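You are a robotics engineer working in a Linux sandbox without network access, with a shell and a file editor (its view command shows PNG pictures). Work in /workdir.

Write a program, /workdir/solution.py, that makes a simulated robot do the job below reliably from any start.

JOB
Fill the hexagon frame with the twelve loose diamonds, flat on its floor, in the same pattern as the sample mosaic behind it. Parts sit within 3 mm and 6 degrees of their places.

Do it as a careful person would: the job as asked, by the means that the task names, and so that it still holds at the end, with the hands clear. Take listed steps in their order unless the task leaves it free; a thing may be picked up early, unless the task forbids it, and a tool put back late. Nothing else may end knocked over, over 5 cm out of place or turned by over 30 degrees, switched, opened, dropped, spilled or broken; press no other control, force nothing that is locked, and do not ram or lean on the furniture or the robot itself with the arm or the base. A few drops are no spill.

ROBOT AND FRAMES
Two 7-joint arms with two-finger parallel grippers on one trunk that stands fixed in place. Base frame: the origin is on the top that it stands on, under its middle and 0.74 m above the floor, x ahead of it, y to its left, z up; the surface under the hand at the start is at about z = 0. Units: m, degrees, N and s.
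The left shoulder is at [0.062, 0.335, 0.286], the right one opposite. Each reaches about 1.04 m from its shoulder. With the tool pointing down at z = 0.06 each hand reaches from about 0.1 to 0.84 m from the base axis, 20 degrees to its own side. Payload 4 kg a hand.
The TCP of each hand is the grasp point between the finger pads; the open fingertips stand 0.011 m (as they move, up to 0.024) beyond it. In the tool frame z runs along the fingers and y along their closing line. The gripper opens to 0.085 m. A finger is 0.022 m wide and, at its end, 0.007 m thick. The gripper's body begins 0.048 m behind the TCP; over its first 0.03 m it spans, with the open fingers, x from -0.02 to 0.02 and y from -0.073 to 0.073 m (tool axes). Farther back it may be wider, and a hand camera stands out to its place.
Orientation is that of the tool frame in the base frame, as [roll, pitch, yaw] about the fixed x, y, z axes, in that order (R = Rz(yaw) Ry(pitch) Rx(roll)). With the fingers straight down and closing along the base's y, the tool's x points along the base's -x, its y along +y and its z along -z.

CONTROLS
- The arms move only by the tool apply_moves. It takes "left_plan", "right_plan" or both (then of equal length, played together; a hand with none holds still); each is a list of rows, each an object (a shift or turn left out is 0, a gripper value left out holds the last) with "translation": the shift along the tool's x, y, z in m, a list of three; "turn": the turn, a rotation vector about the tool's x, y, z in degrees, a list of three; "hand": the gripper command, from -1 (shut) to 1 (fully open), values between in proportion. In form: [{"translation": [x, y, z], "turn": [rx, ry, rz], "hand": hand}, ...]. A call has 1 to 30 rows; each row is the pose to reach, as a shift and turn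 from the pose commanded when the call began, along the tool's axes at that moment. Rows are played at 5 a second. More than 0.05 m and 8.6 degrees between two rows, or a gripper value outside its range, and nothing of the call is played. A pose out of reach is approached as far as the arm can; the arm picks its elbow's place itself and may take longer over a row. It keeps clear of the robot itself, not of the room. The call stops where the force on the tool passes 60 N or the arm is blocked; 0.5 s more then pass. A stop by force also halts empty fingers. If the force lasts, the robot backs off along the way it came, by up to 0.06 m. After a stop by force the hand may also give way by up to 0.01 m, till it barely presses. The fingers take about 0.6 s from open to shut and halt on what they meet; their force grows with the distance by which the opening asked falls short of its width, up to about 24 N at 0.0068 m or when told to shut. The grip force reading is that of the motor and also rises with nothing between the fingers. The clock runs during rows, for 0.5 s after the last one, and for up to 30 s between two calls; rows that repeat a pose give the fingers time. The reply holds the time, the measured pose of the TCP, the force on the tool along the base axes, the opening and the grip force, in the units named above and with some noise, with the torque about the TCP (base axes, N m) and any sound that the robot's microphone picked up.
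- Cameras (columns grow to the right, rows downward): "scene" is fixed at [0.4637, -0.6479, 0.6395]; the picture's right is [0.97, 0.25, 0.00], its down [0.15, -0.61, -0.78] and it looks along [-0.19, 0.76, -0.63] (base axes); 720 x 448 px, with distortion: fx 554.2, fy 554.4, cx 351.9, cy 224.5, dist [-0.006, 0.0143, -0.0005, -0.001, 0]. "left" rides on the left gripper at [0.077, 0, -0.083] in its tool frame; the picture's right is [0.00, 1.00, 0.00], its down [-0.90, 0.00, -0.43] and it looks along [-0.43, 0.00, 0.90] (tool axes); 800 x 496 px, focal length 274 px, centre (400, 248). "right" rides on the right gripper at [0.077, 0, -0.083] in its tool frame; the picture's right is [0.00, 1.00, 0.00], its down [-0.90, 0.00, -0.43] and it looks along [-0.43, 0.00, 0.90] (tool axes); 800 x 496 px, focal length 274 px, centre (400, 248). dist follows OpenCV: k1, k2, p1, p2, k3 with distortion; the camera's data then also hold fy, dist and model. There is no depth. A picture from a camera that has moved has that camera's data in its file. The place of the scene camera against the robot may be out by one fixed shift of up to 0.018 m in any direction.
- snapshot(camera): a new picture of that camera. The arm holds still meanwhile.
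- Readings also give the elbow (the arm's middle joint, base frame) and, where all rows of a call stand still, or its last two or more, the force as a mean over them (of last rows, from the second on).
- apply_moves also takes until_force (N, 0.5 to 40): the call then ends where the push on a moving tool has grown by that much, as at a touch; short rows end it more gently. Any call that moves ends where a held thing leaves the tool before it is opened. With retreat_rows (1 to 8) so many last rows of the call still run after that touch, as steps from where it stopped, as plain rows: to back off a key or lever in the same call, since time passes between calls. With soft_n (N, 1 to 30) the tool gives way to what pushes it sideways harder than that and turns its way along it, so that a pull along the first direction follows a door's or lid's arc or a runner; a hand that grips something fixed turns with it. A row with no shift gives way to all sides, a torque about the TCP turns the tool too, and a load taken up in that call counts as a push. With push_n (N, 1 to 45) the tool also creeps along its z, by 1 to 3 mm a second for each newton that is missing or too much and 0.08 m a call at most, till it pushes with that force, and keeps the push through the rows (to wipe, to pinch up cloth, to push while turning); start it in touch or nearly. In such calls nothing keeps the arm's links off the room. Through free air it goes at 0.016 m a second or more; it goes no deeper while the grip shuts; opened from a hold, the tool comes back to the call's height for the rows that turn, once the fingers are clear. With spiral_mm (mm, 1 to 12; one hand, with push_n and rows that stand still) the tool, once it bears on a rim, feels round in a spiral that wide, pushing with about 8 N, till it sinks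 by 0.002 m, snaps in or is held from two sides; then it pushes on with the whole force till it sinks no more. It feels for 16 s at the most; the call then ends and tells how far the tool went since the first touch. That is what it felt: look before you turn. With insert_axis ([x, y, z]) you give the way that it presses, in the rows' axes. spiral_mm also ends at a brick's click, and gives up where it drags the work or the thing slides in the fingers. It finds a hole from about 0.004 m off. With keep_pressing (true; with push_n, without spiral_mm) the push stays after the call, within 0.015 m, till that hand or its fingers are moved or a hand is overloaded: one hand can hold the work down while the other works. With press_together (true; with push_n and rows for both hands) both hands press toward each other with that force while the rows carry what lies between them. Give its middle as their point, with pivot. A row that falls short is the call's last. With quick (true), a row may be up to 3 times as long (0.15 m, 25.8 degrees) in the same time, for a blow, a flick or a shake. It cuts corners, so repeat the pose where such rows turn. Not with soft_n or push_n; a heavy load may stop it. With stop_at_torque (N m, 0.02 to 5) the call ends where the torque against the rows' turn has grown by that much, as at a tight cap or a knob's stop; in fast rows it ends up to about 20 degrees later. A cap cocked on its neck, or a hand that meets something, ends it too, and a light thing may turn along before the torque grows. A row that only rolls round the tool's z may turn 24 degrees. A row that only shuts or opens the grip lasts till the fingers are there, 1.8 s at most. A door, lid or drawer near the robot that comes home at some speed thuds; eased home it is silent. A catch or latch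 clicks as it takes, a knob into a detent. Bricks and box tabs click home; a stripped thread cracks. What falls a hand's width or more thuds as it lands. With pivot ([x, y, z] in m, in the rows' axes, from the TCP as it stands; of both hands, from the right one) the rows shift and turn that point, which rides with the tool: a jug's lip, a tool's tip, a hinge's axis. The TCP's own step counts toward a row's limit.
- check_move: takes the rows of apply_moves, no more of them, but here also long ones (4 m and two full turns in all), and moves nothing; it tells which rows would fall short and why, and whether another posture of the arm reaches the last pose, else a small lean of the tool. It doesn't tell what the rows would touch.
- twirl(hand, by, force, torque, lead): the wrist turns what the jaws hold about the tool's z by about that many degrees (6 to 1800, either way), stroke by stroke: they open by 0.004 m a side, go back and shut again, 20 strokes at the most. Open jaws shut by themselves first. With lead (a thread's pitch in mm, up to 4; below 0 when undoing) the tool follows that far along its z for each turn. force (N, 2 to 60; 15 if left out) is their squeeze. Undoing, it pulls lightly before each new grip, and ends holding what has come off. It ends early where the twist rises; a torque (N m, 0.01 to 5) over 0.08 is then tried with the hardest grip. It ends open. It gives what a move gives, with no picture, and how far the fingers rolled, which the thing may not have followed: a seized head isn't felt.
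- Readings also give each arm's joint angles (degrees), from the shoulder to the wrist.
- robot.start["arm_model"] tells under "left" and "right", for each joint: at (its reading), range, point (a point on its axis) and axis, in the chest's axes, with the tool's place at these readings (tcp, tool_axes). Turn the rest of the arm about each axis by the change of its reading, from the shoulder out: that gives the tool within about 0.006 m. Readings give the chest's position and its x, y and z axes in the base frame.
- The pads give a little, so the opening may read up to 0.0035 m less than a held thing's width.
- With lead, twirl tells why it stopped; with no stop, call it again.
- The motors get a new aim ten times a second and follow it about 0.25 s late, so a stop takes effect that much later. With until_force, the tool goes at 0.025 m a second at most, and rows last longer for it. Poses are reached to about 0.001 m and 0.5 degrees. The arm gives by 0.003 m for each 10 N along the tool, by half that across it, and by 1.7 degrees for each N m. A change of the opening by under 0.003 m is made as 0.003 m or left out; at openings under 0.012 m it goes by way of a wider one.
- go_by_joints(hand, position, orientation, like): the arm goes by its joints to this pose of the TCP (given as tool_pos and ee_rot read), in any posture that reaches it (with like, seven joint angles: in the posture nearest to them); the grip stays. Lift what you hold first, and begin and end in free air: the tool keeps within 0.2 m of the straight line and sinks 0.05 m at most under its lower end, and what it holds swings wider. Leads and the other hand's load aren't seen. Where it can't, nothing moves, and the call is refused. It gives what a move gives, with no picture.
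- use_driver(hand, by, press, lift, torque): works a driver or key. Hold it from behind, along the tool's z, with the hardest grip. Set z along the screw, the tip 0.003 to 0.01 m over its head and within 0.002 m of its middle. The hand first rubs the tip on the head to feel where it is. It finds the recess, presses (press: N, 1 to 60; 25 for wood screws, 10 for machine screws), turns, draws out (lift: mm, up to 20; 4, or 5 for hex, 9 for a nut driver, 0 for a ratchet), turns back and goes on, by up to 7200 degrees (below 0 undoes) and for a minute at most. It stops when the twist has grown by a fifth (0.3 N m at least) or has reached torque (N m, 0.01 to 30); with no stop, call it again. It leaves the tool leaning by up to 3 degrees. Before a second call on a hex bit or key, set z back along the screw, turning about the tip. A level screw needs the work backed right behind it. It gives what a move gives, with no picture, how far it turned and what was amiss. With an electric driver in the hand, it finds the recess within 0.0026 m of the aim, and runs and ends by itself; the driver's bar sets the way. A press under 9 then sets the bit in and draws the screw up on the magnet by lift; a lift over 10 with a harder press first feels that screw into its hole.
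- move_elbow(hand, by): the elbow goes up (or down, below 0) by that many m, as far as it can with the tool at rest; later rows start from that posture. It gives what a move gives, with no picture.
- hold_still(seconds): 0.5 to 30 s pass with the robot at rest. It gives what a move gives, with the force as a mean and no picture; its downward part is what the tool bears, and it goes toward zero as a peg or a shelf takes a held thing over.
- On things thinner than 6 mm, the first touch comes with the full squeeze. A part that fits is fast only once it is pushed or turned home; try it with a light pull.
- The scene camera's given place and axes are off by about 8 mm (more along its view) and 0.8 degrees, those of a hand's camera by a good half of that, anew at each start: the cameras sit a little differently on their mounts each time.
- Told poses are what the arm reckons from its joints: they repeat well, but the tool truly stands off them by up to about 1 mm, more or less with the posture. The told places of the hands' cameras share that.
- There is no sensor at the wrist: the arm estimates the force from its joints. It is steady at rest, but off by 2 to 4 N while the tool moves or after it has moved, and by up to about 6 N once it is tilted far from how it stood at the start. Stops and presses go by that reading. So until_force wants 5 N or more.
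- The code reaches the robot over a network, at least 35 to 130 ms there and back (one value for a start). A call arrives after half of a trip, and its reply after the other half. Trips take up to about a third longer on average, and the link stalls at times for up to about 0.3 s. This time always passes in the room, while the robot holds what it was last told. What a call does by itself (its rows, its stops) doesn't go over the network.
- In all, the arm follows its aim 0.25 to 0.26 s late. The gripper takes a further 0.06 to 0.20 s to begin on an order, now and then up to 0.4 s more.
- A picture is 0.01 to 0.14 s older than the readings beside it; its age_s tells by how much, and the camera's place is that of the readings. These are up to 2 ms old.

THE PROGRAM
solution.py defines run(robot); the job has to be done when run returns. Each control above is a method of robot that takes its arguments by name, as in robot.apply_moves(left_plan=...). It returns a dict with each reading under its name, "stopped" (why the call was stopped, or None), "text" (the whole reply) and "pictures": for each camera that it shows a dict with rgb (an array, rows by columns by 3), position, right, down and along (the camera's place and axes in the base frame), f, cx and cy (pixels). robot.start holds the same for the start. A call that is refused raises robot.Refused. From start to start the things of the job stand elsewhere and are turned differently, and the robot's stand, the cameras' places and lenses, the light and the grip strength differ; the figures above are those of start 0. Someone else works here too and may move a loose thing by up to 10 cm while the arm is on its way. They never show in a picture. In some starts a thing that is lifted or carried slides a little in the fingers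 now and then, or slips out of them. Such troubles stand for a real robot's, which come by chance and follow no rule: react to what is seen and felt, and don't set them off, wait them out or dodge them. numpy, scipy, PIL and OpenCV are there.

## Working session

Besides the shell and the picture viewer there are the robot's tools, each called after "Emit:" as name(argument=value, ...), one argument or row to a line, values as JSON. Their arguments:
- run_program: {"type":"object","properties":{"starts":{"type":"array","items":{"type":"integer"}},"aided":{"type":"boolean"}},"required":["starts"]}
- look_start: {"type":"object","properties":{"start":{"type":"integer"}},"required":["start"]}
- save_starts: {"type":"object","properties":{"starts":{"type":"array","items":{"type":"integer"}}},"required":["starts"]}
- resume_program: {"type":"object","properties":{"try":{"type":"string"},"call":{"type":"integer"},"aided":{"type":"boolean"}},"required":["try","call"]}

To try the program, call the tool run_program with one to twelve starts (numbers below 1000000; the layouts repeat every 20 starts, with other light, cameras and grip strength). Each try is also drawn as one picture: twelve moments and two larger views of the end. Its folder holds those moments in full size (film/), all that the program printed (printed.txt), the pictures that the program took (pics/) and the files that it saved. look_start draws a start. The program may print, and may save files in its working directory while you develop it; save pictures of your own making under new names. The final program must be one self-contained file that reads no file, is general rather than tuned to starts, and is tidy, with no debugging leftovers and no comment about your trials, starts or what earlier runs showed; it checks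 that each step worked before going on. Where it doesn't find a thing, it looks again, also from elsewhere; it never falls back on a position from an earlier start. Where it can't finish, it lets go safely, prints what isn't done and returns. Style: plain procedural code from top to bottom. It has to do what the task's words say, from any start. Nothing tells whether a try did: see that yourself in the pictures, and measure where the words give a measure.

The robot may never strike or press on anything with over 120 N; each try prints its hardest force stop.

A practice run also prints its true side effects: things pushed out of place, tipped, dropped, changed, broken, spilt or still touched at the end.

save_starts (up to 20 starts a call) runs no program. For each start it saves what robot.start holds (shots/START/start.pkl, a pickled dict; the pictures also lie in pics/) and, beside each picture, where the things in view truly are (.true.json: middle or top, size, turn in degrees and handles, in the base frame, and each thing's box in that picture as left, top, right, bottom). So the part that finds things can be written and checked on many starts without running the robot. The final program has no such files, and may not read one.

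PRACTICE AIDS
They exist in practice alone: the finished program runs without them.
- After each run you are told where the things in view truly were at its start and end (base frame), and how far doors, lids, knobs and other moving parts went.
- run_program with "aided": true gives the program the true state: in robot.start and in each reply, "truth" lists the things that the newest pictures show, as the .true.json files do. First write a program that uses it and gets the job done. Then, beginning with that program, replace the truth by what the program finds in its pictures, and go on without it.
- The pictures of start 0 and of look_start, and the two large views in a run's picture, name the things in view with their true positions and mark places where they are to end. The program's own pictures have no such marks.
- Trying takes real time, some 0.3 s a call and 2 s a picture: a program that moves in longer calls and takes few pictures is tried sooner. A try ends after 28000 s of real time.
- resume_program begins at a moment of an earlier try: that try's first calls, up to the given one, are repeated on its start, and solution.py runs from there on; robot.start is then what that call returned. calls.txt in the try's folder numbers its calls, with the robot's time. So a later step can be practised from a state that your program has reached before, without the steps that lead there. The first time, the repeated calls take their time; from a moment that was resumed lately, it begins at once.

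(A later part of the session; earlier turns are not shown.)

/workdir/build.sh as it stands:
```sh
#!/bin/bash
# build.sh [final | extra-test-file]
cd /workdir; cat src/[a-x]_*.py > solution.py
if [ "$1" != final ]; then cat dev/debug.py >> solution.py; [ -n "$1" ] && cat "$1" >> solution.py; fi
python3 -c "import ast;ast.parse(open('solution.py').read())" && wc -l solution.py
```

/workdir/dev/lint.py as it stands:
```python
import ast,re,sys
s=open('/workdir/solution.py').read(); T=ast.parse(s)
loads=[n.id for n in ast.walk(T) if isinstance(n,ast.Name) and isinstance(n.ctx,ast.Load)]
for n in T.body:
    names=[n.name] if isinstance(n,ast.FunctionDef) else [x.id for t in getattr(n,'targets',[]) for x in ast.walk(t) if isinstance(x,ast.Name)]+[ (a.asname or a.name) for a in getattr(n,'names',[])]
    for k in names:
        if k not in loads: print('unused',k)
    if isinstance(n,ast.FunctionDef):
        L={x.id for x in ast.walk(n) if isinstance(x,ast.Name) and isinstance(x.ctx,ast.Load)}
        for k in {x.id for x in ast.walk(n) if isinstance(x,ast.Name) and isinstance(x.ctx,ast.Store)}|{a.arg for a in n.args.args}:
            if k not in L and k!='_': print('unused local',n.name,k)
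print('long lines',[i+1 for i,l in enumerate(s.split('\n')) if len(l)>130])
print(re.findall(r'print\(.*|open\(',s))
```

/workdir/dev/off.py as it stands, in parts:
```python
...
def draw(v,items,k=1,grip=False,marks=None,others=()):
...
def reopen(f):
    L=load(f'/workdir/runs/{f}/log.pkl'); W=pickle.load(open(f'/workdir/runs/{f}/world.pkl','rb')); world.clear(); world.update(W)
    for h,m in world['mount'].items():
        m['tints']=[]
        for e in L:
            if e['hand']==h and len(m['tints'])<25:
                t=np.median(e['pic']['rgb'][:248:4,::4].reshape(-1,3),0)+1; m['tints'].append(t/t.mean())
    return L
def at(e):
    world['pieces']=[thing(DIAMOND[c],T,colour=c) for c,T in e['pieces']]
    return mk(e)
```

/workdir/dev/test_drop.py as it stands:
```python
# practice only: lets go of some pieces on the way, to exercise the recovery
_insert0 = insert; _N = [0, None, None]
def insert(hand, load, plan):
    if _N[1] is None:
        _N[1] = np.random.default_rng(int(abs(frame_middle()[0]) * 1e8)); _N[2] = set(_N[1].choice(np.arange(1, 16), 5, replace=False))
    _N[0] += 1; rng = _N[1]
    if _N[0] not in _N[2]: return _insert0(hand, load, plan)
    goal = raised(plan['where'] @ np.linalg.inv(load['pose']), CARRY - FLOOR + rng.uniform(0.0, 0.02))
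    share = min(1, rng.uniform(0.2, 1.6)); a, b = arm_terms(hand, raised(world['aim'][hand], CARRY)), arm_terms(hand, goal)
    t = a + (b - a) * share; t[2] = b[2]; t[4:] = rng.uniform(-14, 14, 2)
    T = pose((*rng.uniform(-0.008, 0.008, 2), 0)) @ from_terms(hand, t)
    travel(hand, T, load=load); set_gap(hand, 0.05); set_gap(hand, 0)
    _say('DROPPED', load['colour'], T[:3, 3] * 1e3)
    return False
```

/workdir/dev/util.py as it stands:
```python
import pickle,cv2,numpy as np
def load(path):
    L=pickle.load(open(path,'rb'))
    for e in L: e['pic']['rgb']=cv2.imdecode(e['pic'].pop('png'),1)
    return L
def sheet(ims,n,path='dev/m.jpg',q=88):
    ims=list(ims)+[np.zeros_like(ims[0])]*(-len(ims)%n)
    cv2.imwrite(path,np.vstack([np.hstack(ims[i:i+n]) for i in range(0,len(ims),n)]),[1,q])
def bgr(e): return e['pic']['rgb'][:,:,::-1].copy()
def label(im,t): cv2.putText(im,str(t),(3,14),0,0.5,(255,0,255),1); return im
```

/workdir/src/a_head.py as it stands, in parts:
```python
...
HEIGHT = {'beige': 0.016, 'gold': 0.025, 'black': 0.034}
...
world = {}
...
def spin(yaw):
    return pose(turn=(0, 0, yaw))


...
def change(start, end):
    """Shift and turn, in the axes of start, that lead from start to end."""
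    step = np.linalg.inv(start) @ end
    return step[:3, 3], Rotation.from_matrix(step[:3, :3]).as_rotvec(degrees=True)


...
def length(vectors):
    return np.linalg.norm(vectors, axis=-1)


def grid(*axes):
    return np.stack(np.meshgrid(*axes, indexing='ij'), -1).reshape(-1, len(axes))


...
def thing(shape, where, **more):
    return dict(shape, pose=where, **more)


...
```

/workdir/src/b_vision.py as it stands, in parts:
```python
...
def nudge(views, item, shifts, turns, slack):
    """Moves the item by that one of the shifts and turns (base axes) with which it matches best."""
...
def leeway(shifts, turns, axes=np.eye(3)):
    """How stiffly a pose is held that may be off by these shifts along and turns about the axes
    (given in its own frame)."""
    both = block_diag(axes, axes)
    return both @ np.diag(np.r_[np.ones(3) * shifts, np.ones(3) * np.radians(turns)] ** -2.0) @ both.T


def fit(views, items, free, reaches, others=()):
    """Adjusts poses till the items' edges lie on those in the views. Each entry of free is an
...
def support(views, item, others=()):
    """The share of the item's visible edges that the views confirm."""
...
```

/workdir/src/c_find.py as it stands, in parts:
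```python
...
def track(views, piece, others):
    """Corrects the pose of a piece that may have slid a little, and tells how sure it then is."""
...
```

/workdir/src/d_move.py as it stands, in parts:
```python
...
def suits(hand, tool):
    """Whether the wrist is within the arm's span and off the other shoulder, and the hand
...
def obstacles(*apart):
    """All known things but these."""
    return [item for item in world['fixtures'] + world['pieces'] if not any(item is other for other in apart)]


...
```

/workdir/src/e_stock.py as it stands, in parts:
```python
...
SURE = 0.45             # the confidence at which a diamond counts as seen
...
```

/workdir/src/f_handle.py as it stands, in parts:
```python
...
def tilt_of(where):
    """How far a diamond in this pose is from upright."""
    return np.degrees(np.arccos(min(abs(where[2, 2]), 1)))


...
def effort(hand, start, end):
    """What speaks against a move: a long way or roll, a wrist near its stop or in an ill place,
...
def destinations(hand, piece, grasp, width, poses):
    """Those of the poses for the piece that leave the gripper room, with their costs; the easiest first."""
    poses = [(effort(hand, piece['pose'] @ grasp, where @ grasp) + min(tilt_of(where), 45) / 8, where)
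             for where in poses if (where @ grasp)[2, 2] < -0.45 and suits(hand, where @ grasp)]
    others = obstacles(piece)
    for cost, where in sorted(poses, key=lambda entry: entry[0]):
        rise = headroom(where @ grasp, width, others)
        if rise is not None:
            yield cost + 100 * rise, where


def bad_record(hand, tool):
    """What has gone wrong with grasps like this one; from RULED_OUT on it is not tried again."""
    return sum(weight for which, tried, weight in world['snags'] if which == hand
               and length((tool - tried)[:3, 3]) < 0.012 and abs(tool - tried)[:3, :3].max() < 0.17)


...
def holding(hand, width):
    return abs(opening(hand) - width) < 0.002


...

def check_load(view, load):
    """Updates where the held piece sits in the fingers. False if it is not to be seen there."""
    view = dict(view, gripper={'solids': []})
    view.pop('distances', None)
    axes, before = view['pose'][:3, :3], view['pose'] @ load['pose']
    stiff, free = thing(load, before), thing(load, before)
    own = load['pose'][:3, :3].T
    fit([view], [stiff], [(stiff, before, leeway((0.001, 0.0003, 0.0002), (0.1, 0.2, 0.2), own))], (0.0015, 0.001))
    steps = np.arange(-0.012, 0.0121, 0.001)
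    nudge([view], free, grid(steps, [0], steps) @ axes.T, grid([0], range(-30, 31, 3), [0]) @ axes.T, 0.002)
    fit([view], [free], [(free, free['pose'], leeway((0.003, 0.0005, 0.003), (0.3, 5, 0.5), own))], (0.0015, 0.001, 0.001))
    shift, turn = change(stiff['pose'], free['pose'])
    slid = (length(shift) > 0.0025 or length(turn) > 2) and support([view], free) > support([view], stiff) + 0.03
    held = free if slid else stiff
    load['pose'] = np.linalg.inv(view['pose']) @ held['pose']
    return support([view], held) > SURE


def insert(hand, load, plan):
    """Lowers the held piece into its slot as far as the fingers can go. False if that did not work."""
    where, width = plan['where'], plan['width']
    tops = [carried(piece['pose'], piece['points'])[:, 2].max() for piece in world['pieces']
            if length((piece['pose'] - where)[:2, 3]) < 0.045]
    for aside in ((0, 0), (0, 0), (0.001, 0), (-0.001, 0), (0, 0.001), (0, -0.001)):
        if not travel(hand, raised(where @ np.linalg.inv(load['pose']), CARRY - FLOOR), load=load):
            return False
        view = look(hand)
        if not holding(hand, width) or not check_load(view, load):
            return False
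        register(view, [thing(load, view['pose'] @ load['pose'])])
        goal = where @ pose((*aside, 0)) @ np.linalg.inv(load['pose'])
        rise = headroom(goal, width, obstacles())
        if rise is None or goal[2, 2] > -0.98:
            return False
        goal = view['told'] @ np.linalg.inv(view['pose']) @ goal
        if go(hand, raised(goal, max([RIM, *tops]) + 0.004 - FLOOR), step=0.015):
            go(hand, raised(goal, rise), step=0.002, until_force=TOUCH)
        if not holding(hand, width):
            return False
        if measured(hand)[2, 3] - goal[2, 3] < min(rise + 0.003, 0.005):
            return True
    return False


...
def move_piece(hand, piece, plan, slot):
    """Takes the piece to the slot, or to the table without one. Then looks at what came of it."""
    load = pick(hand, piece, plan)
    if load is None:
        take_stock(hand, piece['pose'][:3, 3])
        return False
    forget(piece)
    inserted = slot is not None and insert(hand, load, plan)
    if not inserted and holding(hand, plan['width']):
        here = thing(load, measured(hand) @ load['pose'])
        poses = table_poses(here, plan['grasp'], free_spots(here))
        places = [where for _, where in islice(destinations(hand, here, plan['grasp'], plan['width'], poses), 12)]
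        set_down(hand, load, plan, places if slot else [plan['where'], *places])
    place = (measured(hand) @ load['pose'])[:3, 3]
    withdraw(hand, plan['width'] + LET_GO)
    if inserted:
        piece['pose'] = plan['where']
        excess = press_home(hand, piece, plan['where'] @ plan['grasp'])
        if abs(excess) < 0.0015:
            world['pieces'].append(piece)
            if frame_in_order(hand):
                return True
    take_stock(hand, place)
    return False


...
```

View /tmp/a.png

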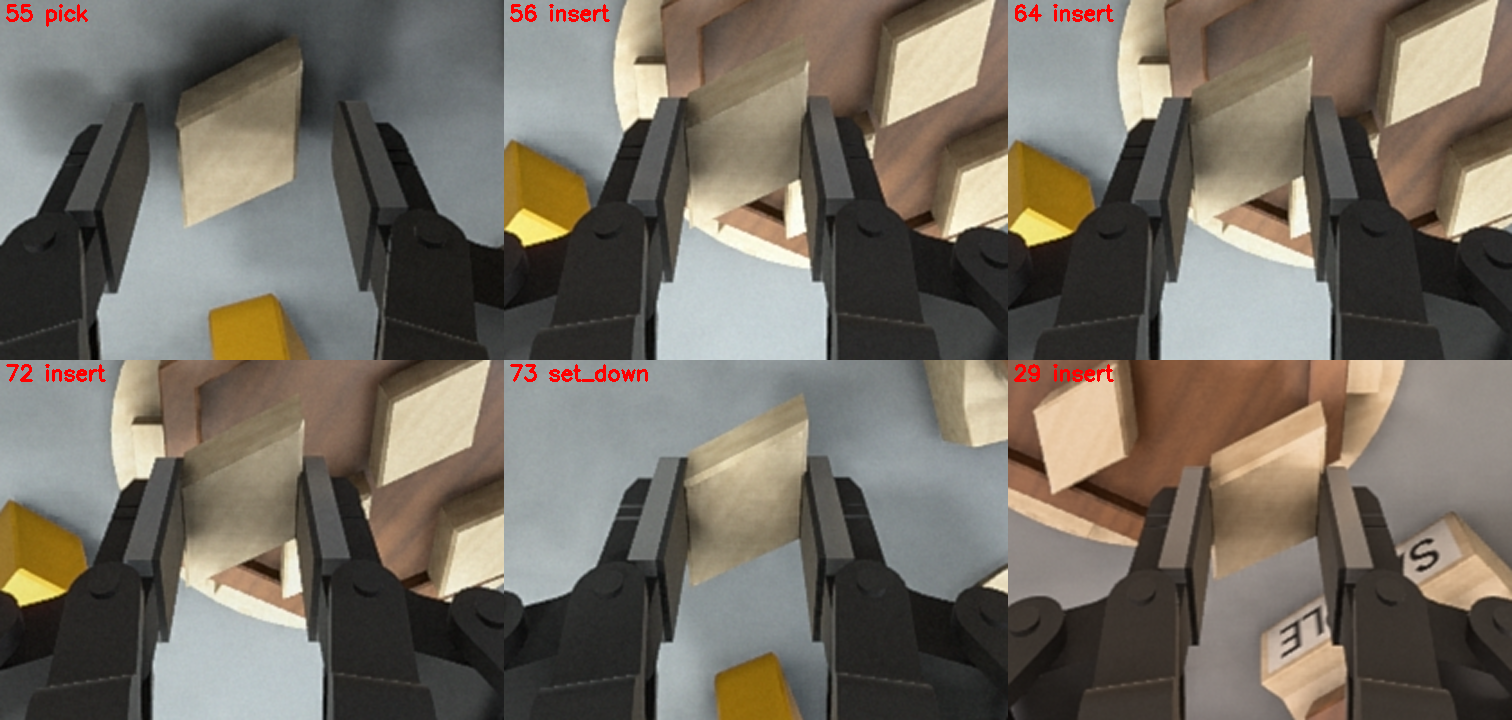

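```bash
cd /workdir; cat > dev/t3.py <<'E'
exec(open('/workdir/dev/off.py').read())
import os,re
def cases(run):
    L=reopen(run)
    for n,e in enumerate(L):
        if e['tag'] in('insert','set_down') and L[n-1]['tag']=='pick' and e['gap']>0.01:
            v=at(L[n-1]); 
            if not world['pieces']: continue
            p=min(world['pieces'],key=lambda p:length((p['pose']-v['pose'])[:3,3]))
            track([v],p,obstacles(p))
            T=np.linalg.inv(v['pose'])@p['pose']
            # square it up between the fingers
            ax=[spin(a)[:3,1] for a in (-30,30,150,210)]+[np.array([0,0,1.]),np.array([0,0,-1.])]
            a=max((T[:3,:3]@x for x in ax),key=lambda x:x[1]); w=np.cross(a,(0,1,0))
            T[:3,:3]=Rotation.from_rotvec(w).as_matrix()@T[:3,:3]; T[1,3]=0
            yield n,at(e),thing(p,T),L
def both(view,load):
    view = dict(view, gripper={'solids': []})
    axes, before = view['pose'][:3, :3], view['pose'] @ load['pose']
    stiff, free = thing(load, before), thing(load, before)
    own = load['pose'][:3, :3].T
    fit([view], [stiff], [(stiff, before, leeway((0.001, 0.0003, 0.0002), (0.1, 0.2, 0.2), own))], (0.0015, 0.001))
    steps = np.arange(-0.012, 0.0121, 0.001)
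    nudge([view], free, grid(steps, [0], steps) @ axes.T, grid([0], range(-30, 31, 3), [0]) @ axes.T, 0.002)
    fit([view], [free], [(free, free['pose'], leeway((0.003, 0.0005, 0.003), (0.3, 5, 0.5), own))], (0.0015, 0.001, 0.001))
    F=np.linalg.inv(view['pose'])@free['pose']; S=np.linalg.inv(view['pose'])@stiff['pose']
    return support([view],stiff),support([view],free),(F-S)[:3,3]*1e3,Rotation.from_matrix(F[:3,:3]@S[:3,:3].T).as_rotvec(degrees=True)[1]
def one(run):
    return [(run,n,v['e']['tag'],load['colour'],*both(v,load)) for n,v,load,L in cases(run)]
if __name__=='__main__':
    from multiprocessing import Pool
    runs=sorted(os.path.basename(os.path.dirname(f)) for f in glob.glob('/workdir/runs/*/world.pkl'))
    with Pool(2) as P: R=sum(P.map(one,runs,1),[])
    pickle.dump(R,open('/tmp/load.pkl','wb'))
    far=[r for r in R if length(r[6])>2.5 or abs(r[7])>2]
    near=[r for r in R if not(length(r[6])>2.5 or abs(r[7])>2)]
    for c in HEIGHT: print(c,len([r for r in near if r[3]==c]),np.percentile([r[4] for r in near if r[3]==c],[0,2,10,50]))
    for r in sorted(far,key=lambda r:r[5]-r[4]):
        if r[5]-r[4]>-0.02: print(r[0],r[1],r[2][:3],r[3],'%.2f %.2f'%r[4:6],r[6].round(1)[[0,2]],round(r[7]))
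    print(len(far),len(R))
E
sed -n '/^def nudge/,/^def measure_edges/p' src/b_vision.py; OMP_NUM_THREADS=1 OPENBLAS_NUM_THREADS=1 timeout 570 python3 dev/t3.py
```

```text
def nudge(views, item, shifts, turns, slack):
    """Moves the item by that one of the shifts and turns (base axes) with which it matches best."""
    start, best = item['pose'], -1
    for turn in turns:
        axes = pose(turn=turn)[:3, :3] @ start[:3, :3]
        match = outline_match(views, item['lines'] @ axes.T, start[:3, 3] + shifts, slack)
        match -= 2 * length(shifts) + 0.001 * length(turn)
        if match.max() > best:
            best, item['pose'] = match.max(), pose(start[:3, 3] + shifts[match.argmax()])
            item['pose'][:3, :3] = axes


def measure_edges(view, item, things, reach):
beige 196 [0.64 0.67 0.74 0.85]
gold 214 [0.77 0.78 0.8  0.86]
black 138 [0.66 0.72 0.75 0.82]
018_start126 31 ins beige 0.66 0.64 [ 1.9 -3.2] 7
016_start106 65 ins black 0.80 0.78 [-1.   1.4] 3
011_start8 29 ins beige 0.80 0.79 [-0.1 -0.6] 4
009_start21 51 ins black 0.84 0.83 [-0.9  1. ] 4
016_start108 15 ins beige 0.82 0.80 [ 1.6 -2.6] 1
008_start22 31 ins gold 0.86 0.85 [-0.7  0.9] 4
007_start20 56 ins gold 0.82 0.81 [-0.8  1. ] 5
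016_start109 47 ins black 0.78 0.77 [-0.6  0.7] 5
018_start120 108 ins black 0.87 0.86 [-0.9  1. ] 3
008_start36 69 ins black 0.83 0.82 [-1.   1.2] 4
018_start126 51 ins gold 0.82 0.82 [-0.9  1.1] 5
008_start21 136 set black 0.85 0.85 [-1.3  1.7] 4
019_start125 140 ins black 0.85 0.85 [-0.8  0.9] 4
016_start100 65 ins black 0.84 0.84 [-1.   1.2] 3
018_start130 119 set black 0.83 0.83 [-0.7  1.8] -3
018_start130 137 ins black 0.87 0.87 [-0.9  0.9] 4
018_start127 134 ins gold 0.80 0.80 [-0.3  0. ] 4
016_start106 27 ins beige 0.70 0.70 [ 2.9 -4.9] 8
015_start15 110 ins gold 0.83 0.83 [-0.8  0.9] 4
018_start120 31 ins beige 0.65 0.65 [ 1.9 -3.1] 1
010_start5 118 set black 0.81 0.81 [-1.3  2.6] -3
018_start121 113 set black 0.81 0.81 [-1.3  5.9] 4
014_start8 21 set beige 0.76 0.76 [ 0.7 -1.1] 7
016_start105 77 ins black 0.81 0.81 [-1.3  1.4] 3
018_start126 39 ins beige 0.65 0.65 [ 1.2 -2.2] 3
014_start15 309 ins gold 0.88 0.89 [ 0.  -0.5] 5
019_start128 145 ins black 0.86 0.86 [-1.2  1.4] 4
009_start21 35 ins gold 0.85 0.86 [-0.3 -0. ] 5
016_start109 51 ins black 0.82 0.83 [-1.   1.2] 4
018_start121 44 ins gold 0.84 0.85 [-0.9  1.2] 4
018_start126 130 set black 0.84 0.85 [-0.5  1.3] -3
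014_start17 126 ins gold 0.86 0.87 [-0.4  0.4] 5
015_start18 51 ins gold 0.86 0.87 [-0.5  0.5] 5
016_start104 66 ins black 0.80 0.81 [-1.4  2.1] 3
018_start122 37 ins gold 0.86 0.87 [-0.7  0.8] 4
008_start21 249 ins gold 0.85 0.86 [-0.8  1.1] 5
009_start21 55 ins black 0.82 0.83 [-1.4  2.1] 3
008_start22 73 ins black 0.86 0.87 [-1.1  1.3] 3
019_start127 118 ins gold 0.83 0.84 [-0.5  0.4] 4
018_start124 97 set gold 0.83 0.85 [-2.8  4.6] 5
016_start103 39 ins beige 0.64 0.65 [ 3.3 -5. ] 8
008_start30 57 ins black 0.85 0.87 [-1.1  1.4] 4
015_start8 131 ins black 0.84 0.85 [-0.7  0.6] 4
014_start13 56 ins gold 0.86 0.88 [-0.7  0.8] 4
019_start128 60 ins gold 0.84 0.86 [-0.6  0.6] 6
007_start20 48 ins gold 0.80 0.82 [-0.6  0.8] 4
007_start20 44 ins gold 0.80 0.82 [-1.2  1.6] 5
009_start21 39 ins gold 0.84 0.86 [-0.7  0.8] 4
018_start126 111 set black 0.77 0.79 [ 1.6 -2.1] 1
009_start4 43 ins gold 0.83 0.86 [-0.5  0.5] 5
011_start9 116 ins black 0.82 0.85 [-1.1  1.2] 3
015_start19 109 set black 0.73 0.76 [-1.5  2.8] -3
011_start11 186 ins black 0.80 0.82 [-1.2  1.6] 4
018_start124 34 set beige 0.75 0.78 [-1.9  1.3] 14
018_start126 95 ins black 0.79 0.82 [-1.3  1.6] 4
019_start125 64 ins beige 0.62 0.65 [ 1.6 -0.2] -26
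014_start15 177 ins gold 0.85 0.88 [-0.2 -0. ] 5
018_start126 47 ins gold 0.80 0.83 [-0.8  1. ] 4
016_start103 25 ins beige 0.65 0.68 [ 1.7 -2.8] 1
018_start121 100 set black 0.88 0.91 [0.5 0.7] 4
015_start18 87 set black 0.86 0.89 [0.4 1.8] 5
014_start15 107 ins gold 0.85 0.89 [-0.2  0. ] 5
014_start15 210 ins gold 0.85 0.88 [-0.2  0.1] 5
015_start18 111 ins black 0.76 0.80 [-1.4  1.9] 4
009_start4 35 ins gold 0.83 0.87 [-0.6  0.5] 4
018_start130 108 set black 0.83 0.87 [ 2.7 -2.8] 3
019_start128 39 set beige 0.79 0.83 [-0.3  0.5] 3
011_start11 54 set gold 0.83 0.87 [-1.   1.4] 4
011_start12 166 ins black 0.83 0.87 [-1.3  1.6] 3
011_start11 173 set black 0.58 0.63 [-0.6  1.7] 3
018_start124 118 set gold 0.80 0.85 [-1.9  1.8] -1
018_start126 67 set gold 0.78 0.83 [-0.1  6.6] 20
016_start107 49 ins gold 0.84 0.89 [-1.5  2.4] -1
018_start127 116 ins gold 0.81 0.86 [-0.9  1.3] 5
009_start3 65 ins black 0.79 0.84 [-1.7  2.5] 3
015_start8 47 set beige 0.65 0.71 [ 2.  -3.2] 3
019_start127 107 ins gold 0.80 0.85 [-1.5  2.7] -1
018_start130 81 set gold 0.77 0.83 [-1.4  4.2] 4
015_start19 105 ins black 0.76 0.82 [-1.2  1.6] 3
015_start18 122 ins black 0.77 0.83 [-1.   2.3] 0
016_start104 43 ins gold 0.81 0.88 [-0.4  0.2] 5
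011_start9 109 set black 0.81 0.88 [-1.7  2.9] -4
019_start125 100 ins gold 0.79 0.85 [-1.1  1.5] 4
014_start13 123 set black 0.76 0.83 [-2.   2.1] 0
019_start127 76 set gold 0.83 0.90 [-1.   2.2] -4
015_start8 124 set black 0.75 0.82 [-1.7  2.3] 2
019_start125 104 set gold 0.71 0.78 [-2.3  1.8] -2
019_start125 96 ins gold 0.82 0.89 [-1.2  2.4] -1
019_start125 72 ins beige 0.63 0.70 [ 1.7 -0.5] -27
014_start17 53 set beige 0.79 0.86 [-1.5  5.1] 21
019_start125 56 ins beige 0.61 0.68 [ 3.2 -5.2] 7
010_start7 122 set gold 0.76 0.84 [-1.8  3. ] 0
015_start19 98 set black 0.75 0.83 [-0.1  0.8] 2
010_start7 106 ins beige 0.75 0.83 [-1.7  3. ] -1
018_start127 105 set beige 0.71 0.79 [-2.3  2.5] 0
015_start19 74 ins gold 0.76 0.86 [-1.4  2.4] -1
018_start121 81 set black 0.71 0.81 [-2.  6.] 1
010_start5 107 set black 0.74 0.83 [-2.   3.6] 0
011_start11 160 set black 0.61 0.71 [ 1.4 -1. ] 2
018_start127 72 set beige 0.67 0.77 [ 1.  -0.2] -6
019_start127 89 set gold 0.79 0.90 [-1.3  2.2] -1
015_start18 115 set black 0.73 0.84 [-1.4  3.5] 1
008_start21 93 set black 0.70 0.82 [-1.8  3.7] 2
018_start124 143 ins black 0.73 0.85 [-1.2  2.4] 0
016_start105 59 ins black 0.72 0.84 [-1.6  2.9] 0
019_start125 29 ins beige 0.71 0.83 [-1.8  3.3] 0
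015_start15 53 set beige 0.67 0.79 [-3.2  5. ] 6
018_start130 130 set black 0.62 0.76 [-1.6  2.1] 2
008_start21 74 ins black 0.73 0.87 [-1.4  3.2] 0
011_start9 58 set beige 0.62 0.80 [-1.4  3.1] 2
011_start11 21 set beige 0.63 0.81 [-0.8  2.9] 4
016_start105 73 ins black 0.66 0.86 [-1.4  3.2] -1
008_start21 261 ins black 0.60 0.81 [-1.6  4. ] 0
018_start123 92 ins black 0.61 0.83 [-2.1  6.3] 0
019_start128 89 ins gold 0.67 0.90 [-1.8  4.4] 0
009_start21 31 ins gold 0.66 0.89 [-1.8  4.3] -1
011_start12 141 set gold 0.59 0.82 [-3.3  5.2] 6
015_start8 28 ins beige 0.47 0.70 [ 1.5 -0.2] 6
011_start8 98 set gold 0.65 0.89 [-1.8  3.7] -1
008_start30 53 ins black 0.60 0.85 [-1.9  4. ] -1
008_start21 238 set gold 0.66 0.91 [-1.5  4.1] -1
011_start11 32 ins beige 0.44 0.71 [0.6 2.1] 4
016_start102 57 ins black 0.52 0.80 [-1.3  4.1] 3
011_start11 68 set gold 0.60 0.89 [-0.6  4. ] -1
010_start5 97 ins black 0.54 0.83 [-1.3  4.8] 3
009_start4 51 ins black 0.43 0.74 [-0.1  5.3] 0
018_start126 78 ins black 0.49 0.80 [-0.4  6.2] -1
018_start126 118 ins black 0.50 0.84 [-2.  5.] 3
008_start21 162 set beige 0.54 0.88 [8.  0.5] -1
015_start18 47 ins gold 0.53 0.88 [-1.1  5.2] 5
019_start125 92 ins gold 0.55 0.89 [-1.   4.7] 0
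015_start18 35 ins beige 0.46 0.82 [-0.   4.6] -1
018_start123 112 ins black 0.49 0.85 [-0.4  4.1] 0
011_start8 47 ins gold 0.52 0.89 [-0.8  4.2] 0
018_start126 43 ins gold 0.50 0.88 [-0.   3.6] 0
015_start8 83 ins gold 0.47 0.88 [0.4 5.5] 0
016_start102 19 ins beige 0.47 0.88 [1.  5.2] 0
016_start104 56 ins black 0.46 0.89 [-0.7  6. ] 0
018_start121 48 ins gold 0.42 0.88 [0.4 5.6] 0
018_start126 88 set black 0.38 0.85 [ 0.2 10.6] 2
008_start21 231 set black 0.38 0.87 [2.6 2.3] 3
183 731
```

```bash
cd /workdir; cat > /tmp/v3.py <<'E'
exec(open('/workdir/dev/t3.py').read().split("if __name__")[0])
ims=[]
for run,N in (('018_start126',67),('014_start17',53),('018_start124',34),('016_start104',43),('015_start8',28),('016_start103',39)):
    for n,v,load,L in cases(run):
        if n==N:
            a=draw(v,[thing(load,v['pose']@load['pose'])],2)[460:800,640:960]
            b=cv2.resize(L[n-1] and mk(L[n-1])['rgb'][:,:,::-1],None,fx=2,fy=2)[460:800,640:960]
            a=a.copy(); cv2.putText(a,f"{run[4:]} {n}",(5,20),0,0.7,(0,0,255),2); ims.append(a)
cv2.imwrite('/tmp/a.png',np.vstack([np.hstack(ims[:3]),np.hstack(ims[3:])]))
E
python3 /tmp/v3.py
```

```text
Traceback (most recent call last):
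  File "/tmp/v3.py", line 4, in <module>
    for n,v,load,L in cases(run):
                      ~~~~~^^^^^
  File "<string>", line 4, in cases
  File "<string>", line 39, in reopen
TypeError: 'dict' object is not callable
```

View /tmp/a.png

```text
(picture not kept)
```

```bash
cd /workdir; sed -i 's/for n,v,load,L in cases(run):/for n,v,ld,L in cases(run):/; s/thing(load,v\[.pose.\]@load\[.pose.\])/thing(ld,v["pose"]@ld["pose"])/; /b=cv2.resize/d' /tmp/v3.py; python3 /tmp/v3.py && echo ok
```

```text
ok
```

View /tmp/a.png

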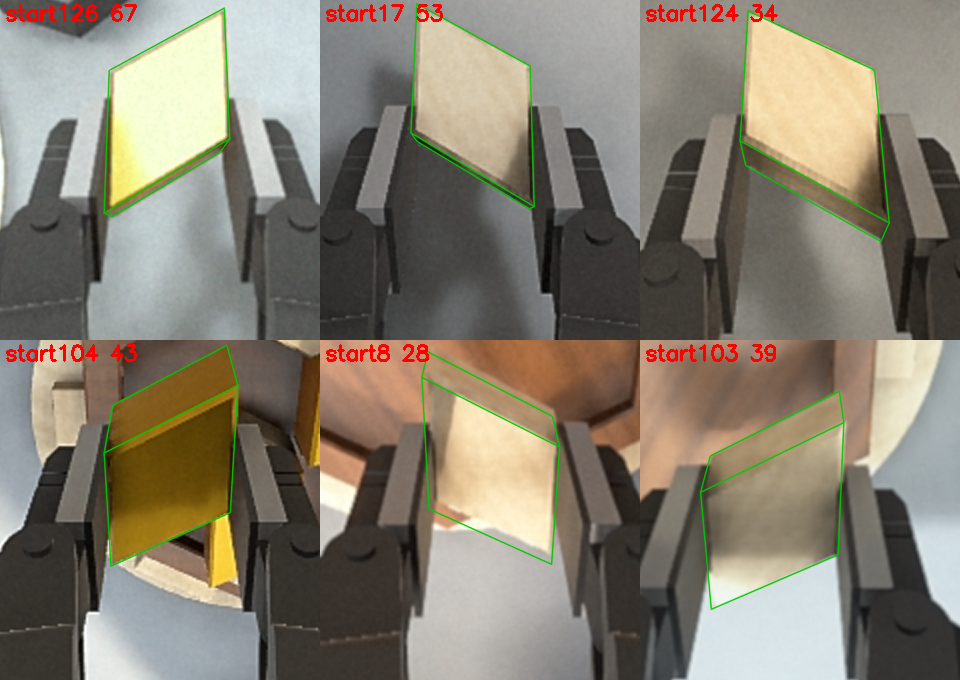

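```bash
cd /workdir; python3 - <<'E'
p='src/f_handle.py'; s=open(p).read()
a=s.index("def check_load"); b=s.index("def insert")
s=s[:a]+'''def check_load(view, load):
    """Updates where the held piece sits in the fingers. False if it is not to be seen there.
    The larger a slide, the more clearly it has to show, above all a turn or a slide upward."""
    views = [dict(view, pose=np.eye(4), gripper={'solids': []})]
    before, steps = load['pose'], np.arange(-0.012, 0.0121, 0.001)
    trials = []
    for shifts, turns, loose in (([0], [0], (0.001, 0.0002, 0.2)), (steps, [0], (0.003, 0.003, 0.2)),
                                 (steps, range(-30, 31, 3), (0.003, 0.003, 5))):
        trial = dict(load)
        nudge(views, trial, grid(shifts, [0], shifts), grid([0], turns, [0]), 0.002)
        allowed = leeway((loose[0], 0.0003, loose[1]), (0.2, loose[2], 0.3), before[:3, :3].T)
        fit(views, [trial], [(trial, trial['pose'], allowed)], (0.0015, 0.001, 0.001))
        shift, turn = (trial['pose'] - before)[:3, 3], change(before, trial['pose'])[1]
        doubt = 10 * length(shift) + 20 * max(-shift[2], 0) + 0.01 * length(turn)
        trials.append((support(views, trial) - doubt, trial['pose']))
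    load['pose'] = max(trials, key=lambda trial: trial[0])[1]
    return support(views, load) > SURE


'''+s[b:]
open(p,'w').write(s)
E
cat > dev/t4.py <<'E'
exec(open('/workdir/dev/t3.py').read().split("def both")[0])
def one(run):
    out=[]
    for n,v,ld,L in cases(run):
        b=ld['pose'].copy(); ok=check_load(v,ld); F=ld['pose']
        out.append((run,n,ok,(F-b)[:3,3]*1e3,Rotation.from_matrix(F[:3,:3]@b[:3,:3].T).as_rotvec(degrees=True)[1]))
    return out
from multiprocessing import Pool
runs=sorted(os.path.basename(os.path.dirname(f)) for f in glob.glob('/workdir/runs/*/world.pkl'))
with Pool(2) as P: R=sum(P.map(one,runs,1),[])
old={(r[0],r[1]):r for r in pickle.load(open('/tmp/load.pkl','rb'))}
pickle.dump(R,open('/tmp/load2.pkl','wb'))
for r in R:
    o=old[r[0],r[1]]
    if not r[2] or abs(r[4])>1 or r[3][2]<-1 or (o[5]-o[4]>0.1 and r[3][2]<2): print(r[0],r[1],o[2][:3],o[3],'%.2f %.2f'%o[4:6],o[6].round(1)[[0,2]],round(o[7]),'->',r[2],r[3].round(1)[[0,2]],round(r[4]))
z=np.array([r[3] for r in R]); print(np.histogram(z[:,2],[-9,-2,-1,-.5,.5,1,1.5,2,2.5,3,4,5,12])[0], np.percentile(z[:,0],[0,1,10,50,90,99,100]))
E
OMP_NUM_THREADS=1 OPENBLAS_NUM_THREADS=1 timeout 570 python3 dev/t4.py
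```

```text
008_start21 162 set beige 0.54 0.88 [8.  0.5] -1 -> True [7.5 0.4] 0
008_start21 231 set black 0.38 0.87 [2.6 2.3] 3 -> True [4.5 2. ] 0
008_start22 23 ins beige 0.74 0.79 [-0.1  0.1] -1 -> True [ 0.1 -0.1] -2
008_start30 45 ins gold 0.84 0.87 [-0.8  1.2] -1 -> True [-1.1  1.2] -1
011_start11 21 set beige 0.63 0.81 [-0.8  2.9] 4 -> True [0.2 2.9] 4
011_start11 28 ins beige 0.72 0.75 [-0.2  0.3] -1 -> True [-0.2  0.1] -1
011_start11 160 set black 0.61 0.71 [ 1.4 -1. ] 2 -> True [-0.1  0. ] 0
011_start12 141 set gold 0.59 0.82 [-3.3  5.2] 6 -> True [-1.9  5.1] 6
015_start19 98 set black 0.75 0.83 [-0.1  0.8] 2 -> True [0.2 0.4] 2
015_start8 124 set black 0.75 0.82 [-1.7  2.3] 2 -> True [-0.2  2.3] 2
016_start100 25 ins beige 0.74 0.77 [-0.8  1.4] -1 -> True [-0.5  1.5] -1
016_start103 43 ins beige 0.71 0.74 [-0.5  0.5] -2 -> True [-0.6  0.6] -2
018_start123 53 ins beige 0.66 0.71 [-0.7  1.2] -1 -> True [-0.6  1.1] -1
018_start126 122 set black 0.74 0.86 [-0.8  1.1] 0 -> True [-0.4  1.2] 0
018_start127 72 set beige 0.67 0.77 [ 1.  -0.2] -6 -> True [0.8 0.4] -6
018_start127 79 ins beige 0.79 0.81 [-0.1  0. ] -1 -> True [-0.1  0.1] -1
018_start130 130 set black 0.62 0.76 [-1.6  2.1] 2 -> True [-0.7  2.2] 1
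[  0   0   2 357 125 118  60  23  10  12  13  11] [-2.89 -1.84 -0.98 -0.2   0.26  0.71  7.5 ]
```

```bash
cd /workdir; python3 - <<'E'
p='src/f_handle.py'; s=open(p).read()
a=s.index("def check_load"); b=s.index("def insert")
s=s[:a]+'''def check_load(view, load):
    """Updates where the held piece sits in the fingers. False if it is not to be seen there.
    The larger a slide, the more clearly it has to show, above all a turn or a slide upward."""
    views = [dict(view, pose=np.eye(4), gripper={'solids': []})]
    own, steps = load['pose'][:3, :3].T, np.arange(-0.012, 0.0121, 0.001)
    fit(views, [load], [(load, load['pose'], leeway((0.001, 0.0003, 0.0002), (0.1, 0.2, 0.2), own))], (0.0015, 0.001))
    before, best = load['pose'], support(views, load)
    for turns, looseness in (([0], 0.2), (range(-30, 31, 3), 5)):
        trial = thing(load, before)
        nudge(views, trial, grid(steps, [0], steps), grid([0], turns, [0]), 0.002)
        fit(views, [trial], [(trial, trial['pose'], leeway((0.003, 0.0005, 0.003), (0.3, looseness, 0.5), own))],
            (0.0015, 0.001, 0.001))
        shift, turn = (trial['pose'] - before)[:3, 3], length(change(before, trial['pose'])[1])
        share = support(views, trial) - 12 * length(shift) - 20 * max(-shift[2], 0) - 0.012 * turn
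        if (length(shift) > 0.0025 or turn > 2) and share > best:
            load['pose'], best = trial['pose'], share
    return support(views, load) > SURE


'''+s[b:]
old="""    poses = [(effort(hand, piece['pose'] @ grasp, where @ grasp) + min(tilt_of(where), 45) / 8, where)
             for where in poses if (where @ grasp)[2, 2] < -0.45 and suits(hand, where @ grasp)]
"""
new="""    tools = [(where @ grasp, where) for where in poses]
    poses = [(effort(hand, piece['pose'] @ grasp, tool) + min(tilt_of(where), 45) / 8 + bad_record(hand, tool), where)
             for tool, where in tools if tool[2, 2] < -0.45 and suits(hand, tool)]
"""
assert old in s; s=s.replace(old,new)
old="""    if not inserted and holding(hand, plan['width']):
        here ="""
new="""    if not inserted and holding(hand, plan['width']):
        if slot is not None:
            world['snags'].append((hand, plan['where'] @ plan['grasp'], 3))
        here ="""
assert old in s; s=s.replace(old,new)
open(p,'w').write(s)
E
OMP_NUM_THREADS=1 OPENBLAS_NUM_THREADS=1 timeout 570 python3 dev/t4.py
```

```text
008_start21 162 set beige 0.54 0.88 [8.  0.5] -1 -> True [7.5 0.4] 0
008_start21 231 set black 0.38 0.87 [2.6 2.3] 3 -> True [4.5 1.9] 0
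011_start11 21 set beige 0.63 0.81 [-0.8  2.9] 4 -> True [0.1 3.1] 4
011_start11 160 set black 0.61 0.71 [ 1.4 -1. ] 2 -> True [ 2.  -1.6] 2
011_start11 173 set black 0.58 0.63 [-0.6  1.7] 3 -> True [0.  1.1] 3
011_start12 141 set gold 0.59 0.82 [-3.3  5.2] 6 -> True [1.6 0.1] 0
015_start18 94 set gold 0.77 0.91 [-1.   2.2] -1 -> True [0.5 0.1] 0
015_start19 98 set black 0.75 0.83 [-0.1  0.8] 2 -> True [-0.3  1.5] 3
018_start126 122 set black 0.74 0.86 [-0.8  1.1] 0 -> True [0.3 0.1] 0
018_start126 137 ins black 0.75 0.85 [-0.9  1.8] 0 -> True [-0.3  0.1] 0
018_start127 72 set beige 0.67 0.77 [ 1.  -0.2] -6 -> True [0.2 0. ] 0
018_start130 130 set black 0.62 0.76 [-1.6  2.1] 2 -> True [0.9 0. ] 0
[  0   1   0 678   0   2   2   5   6  14  12  11] [-2.51 -1.75 -0.35  0.03  0.35  1.03  7.5 ]
```

```bash
cd /workdir; ./build.sh final && python3 dev/lint.py; ./build.sh dev/test_drop.py
```

```text
1461 solution.py
long lines []
["print(f'The robot refused {control}: {refusal}')", "print('The mosaic is complete.' if trouble is None else f'Not done: {trouble}.')"]
1534 solution.py
```

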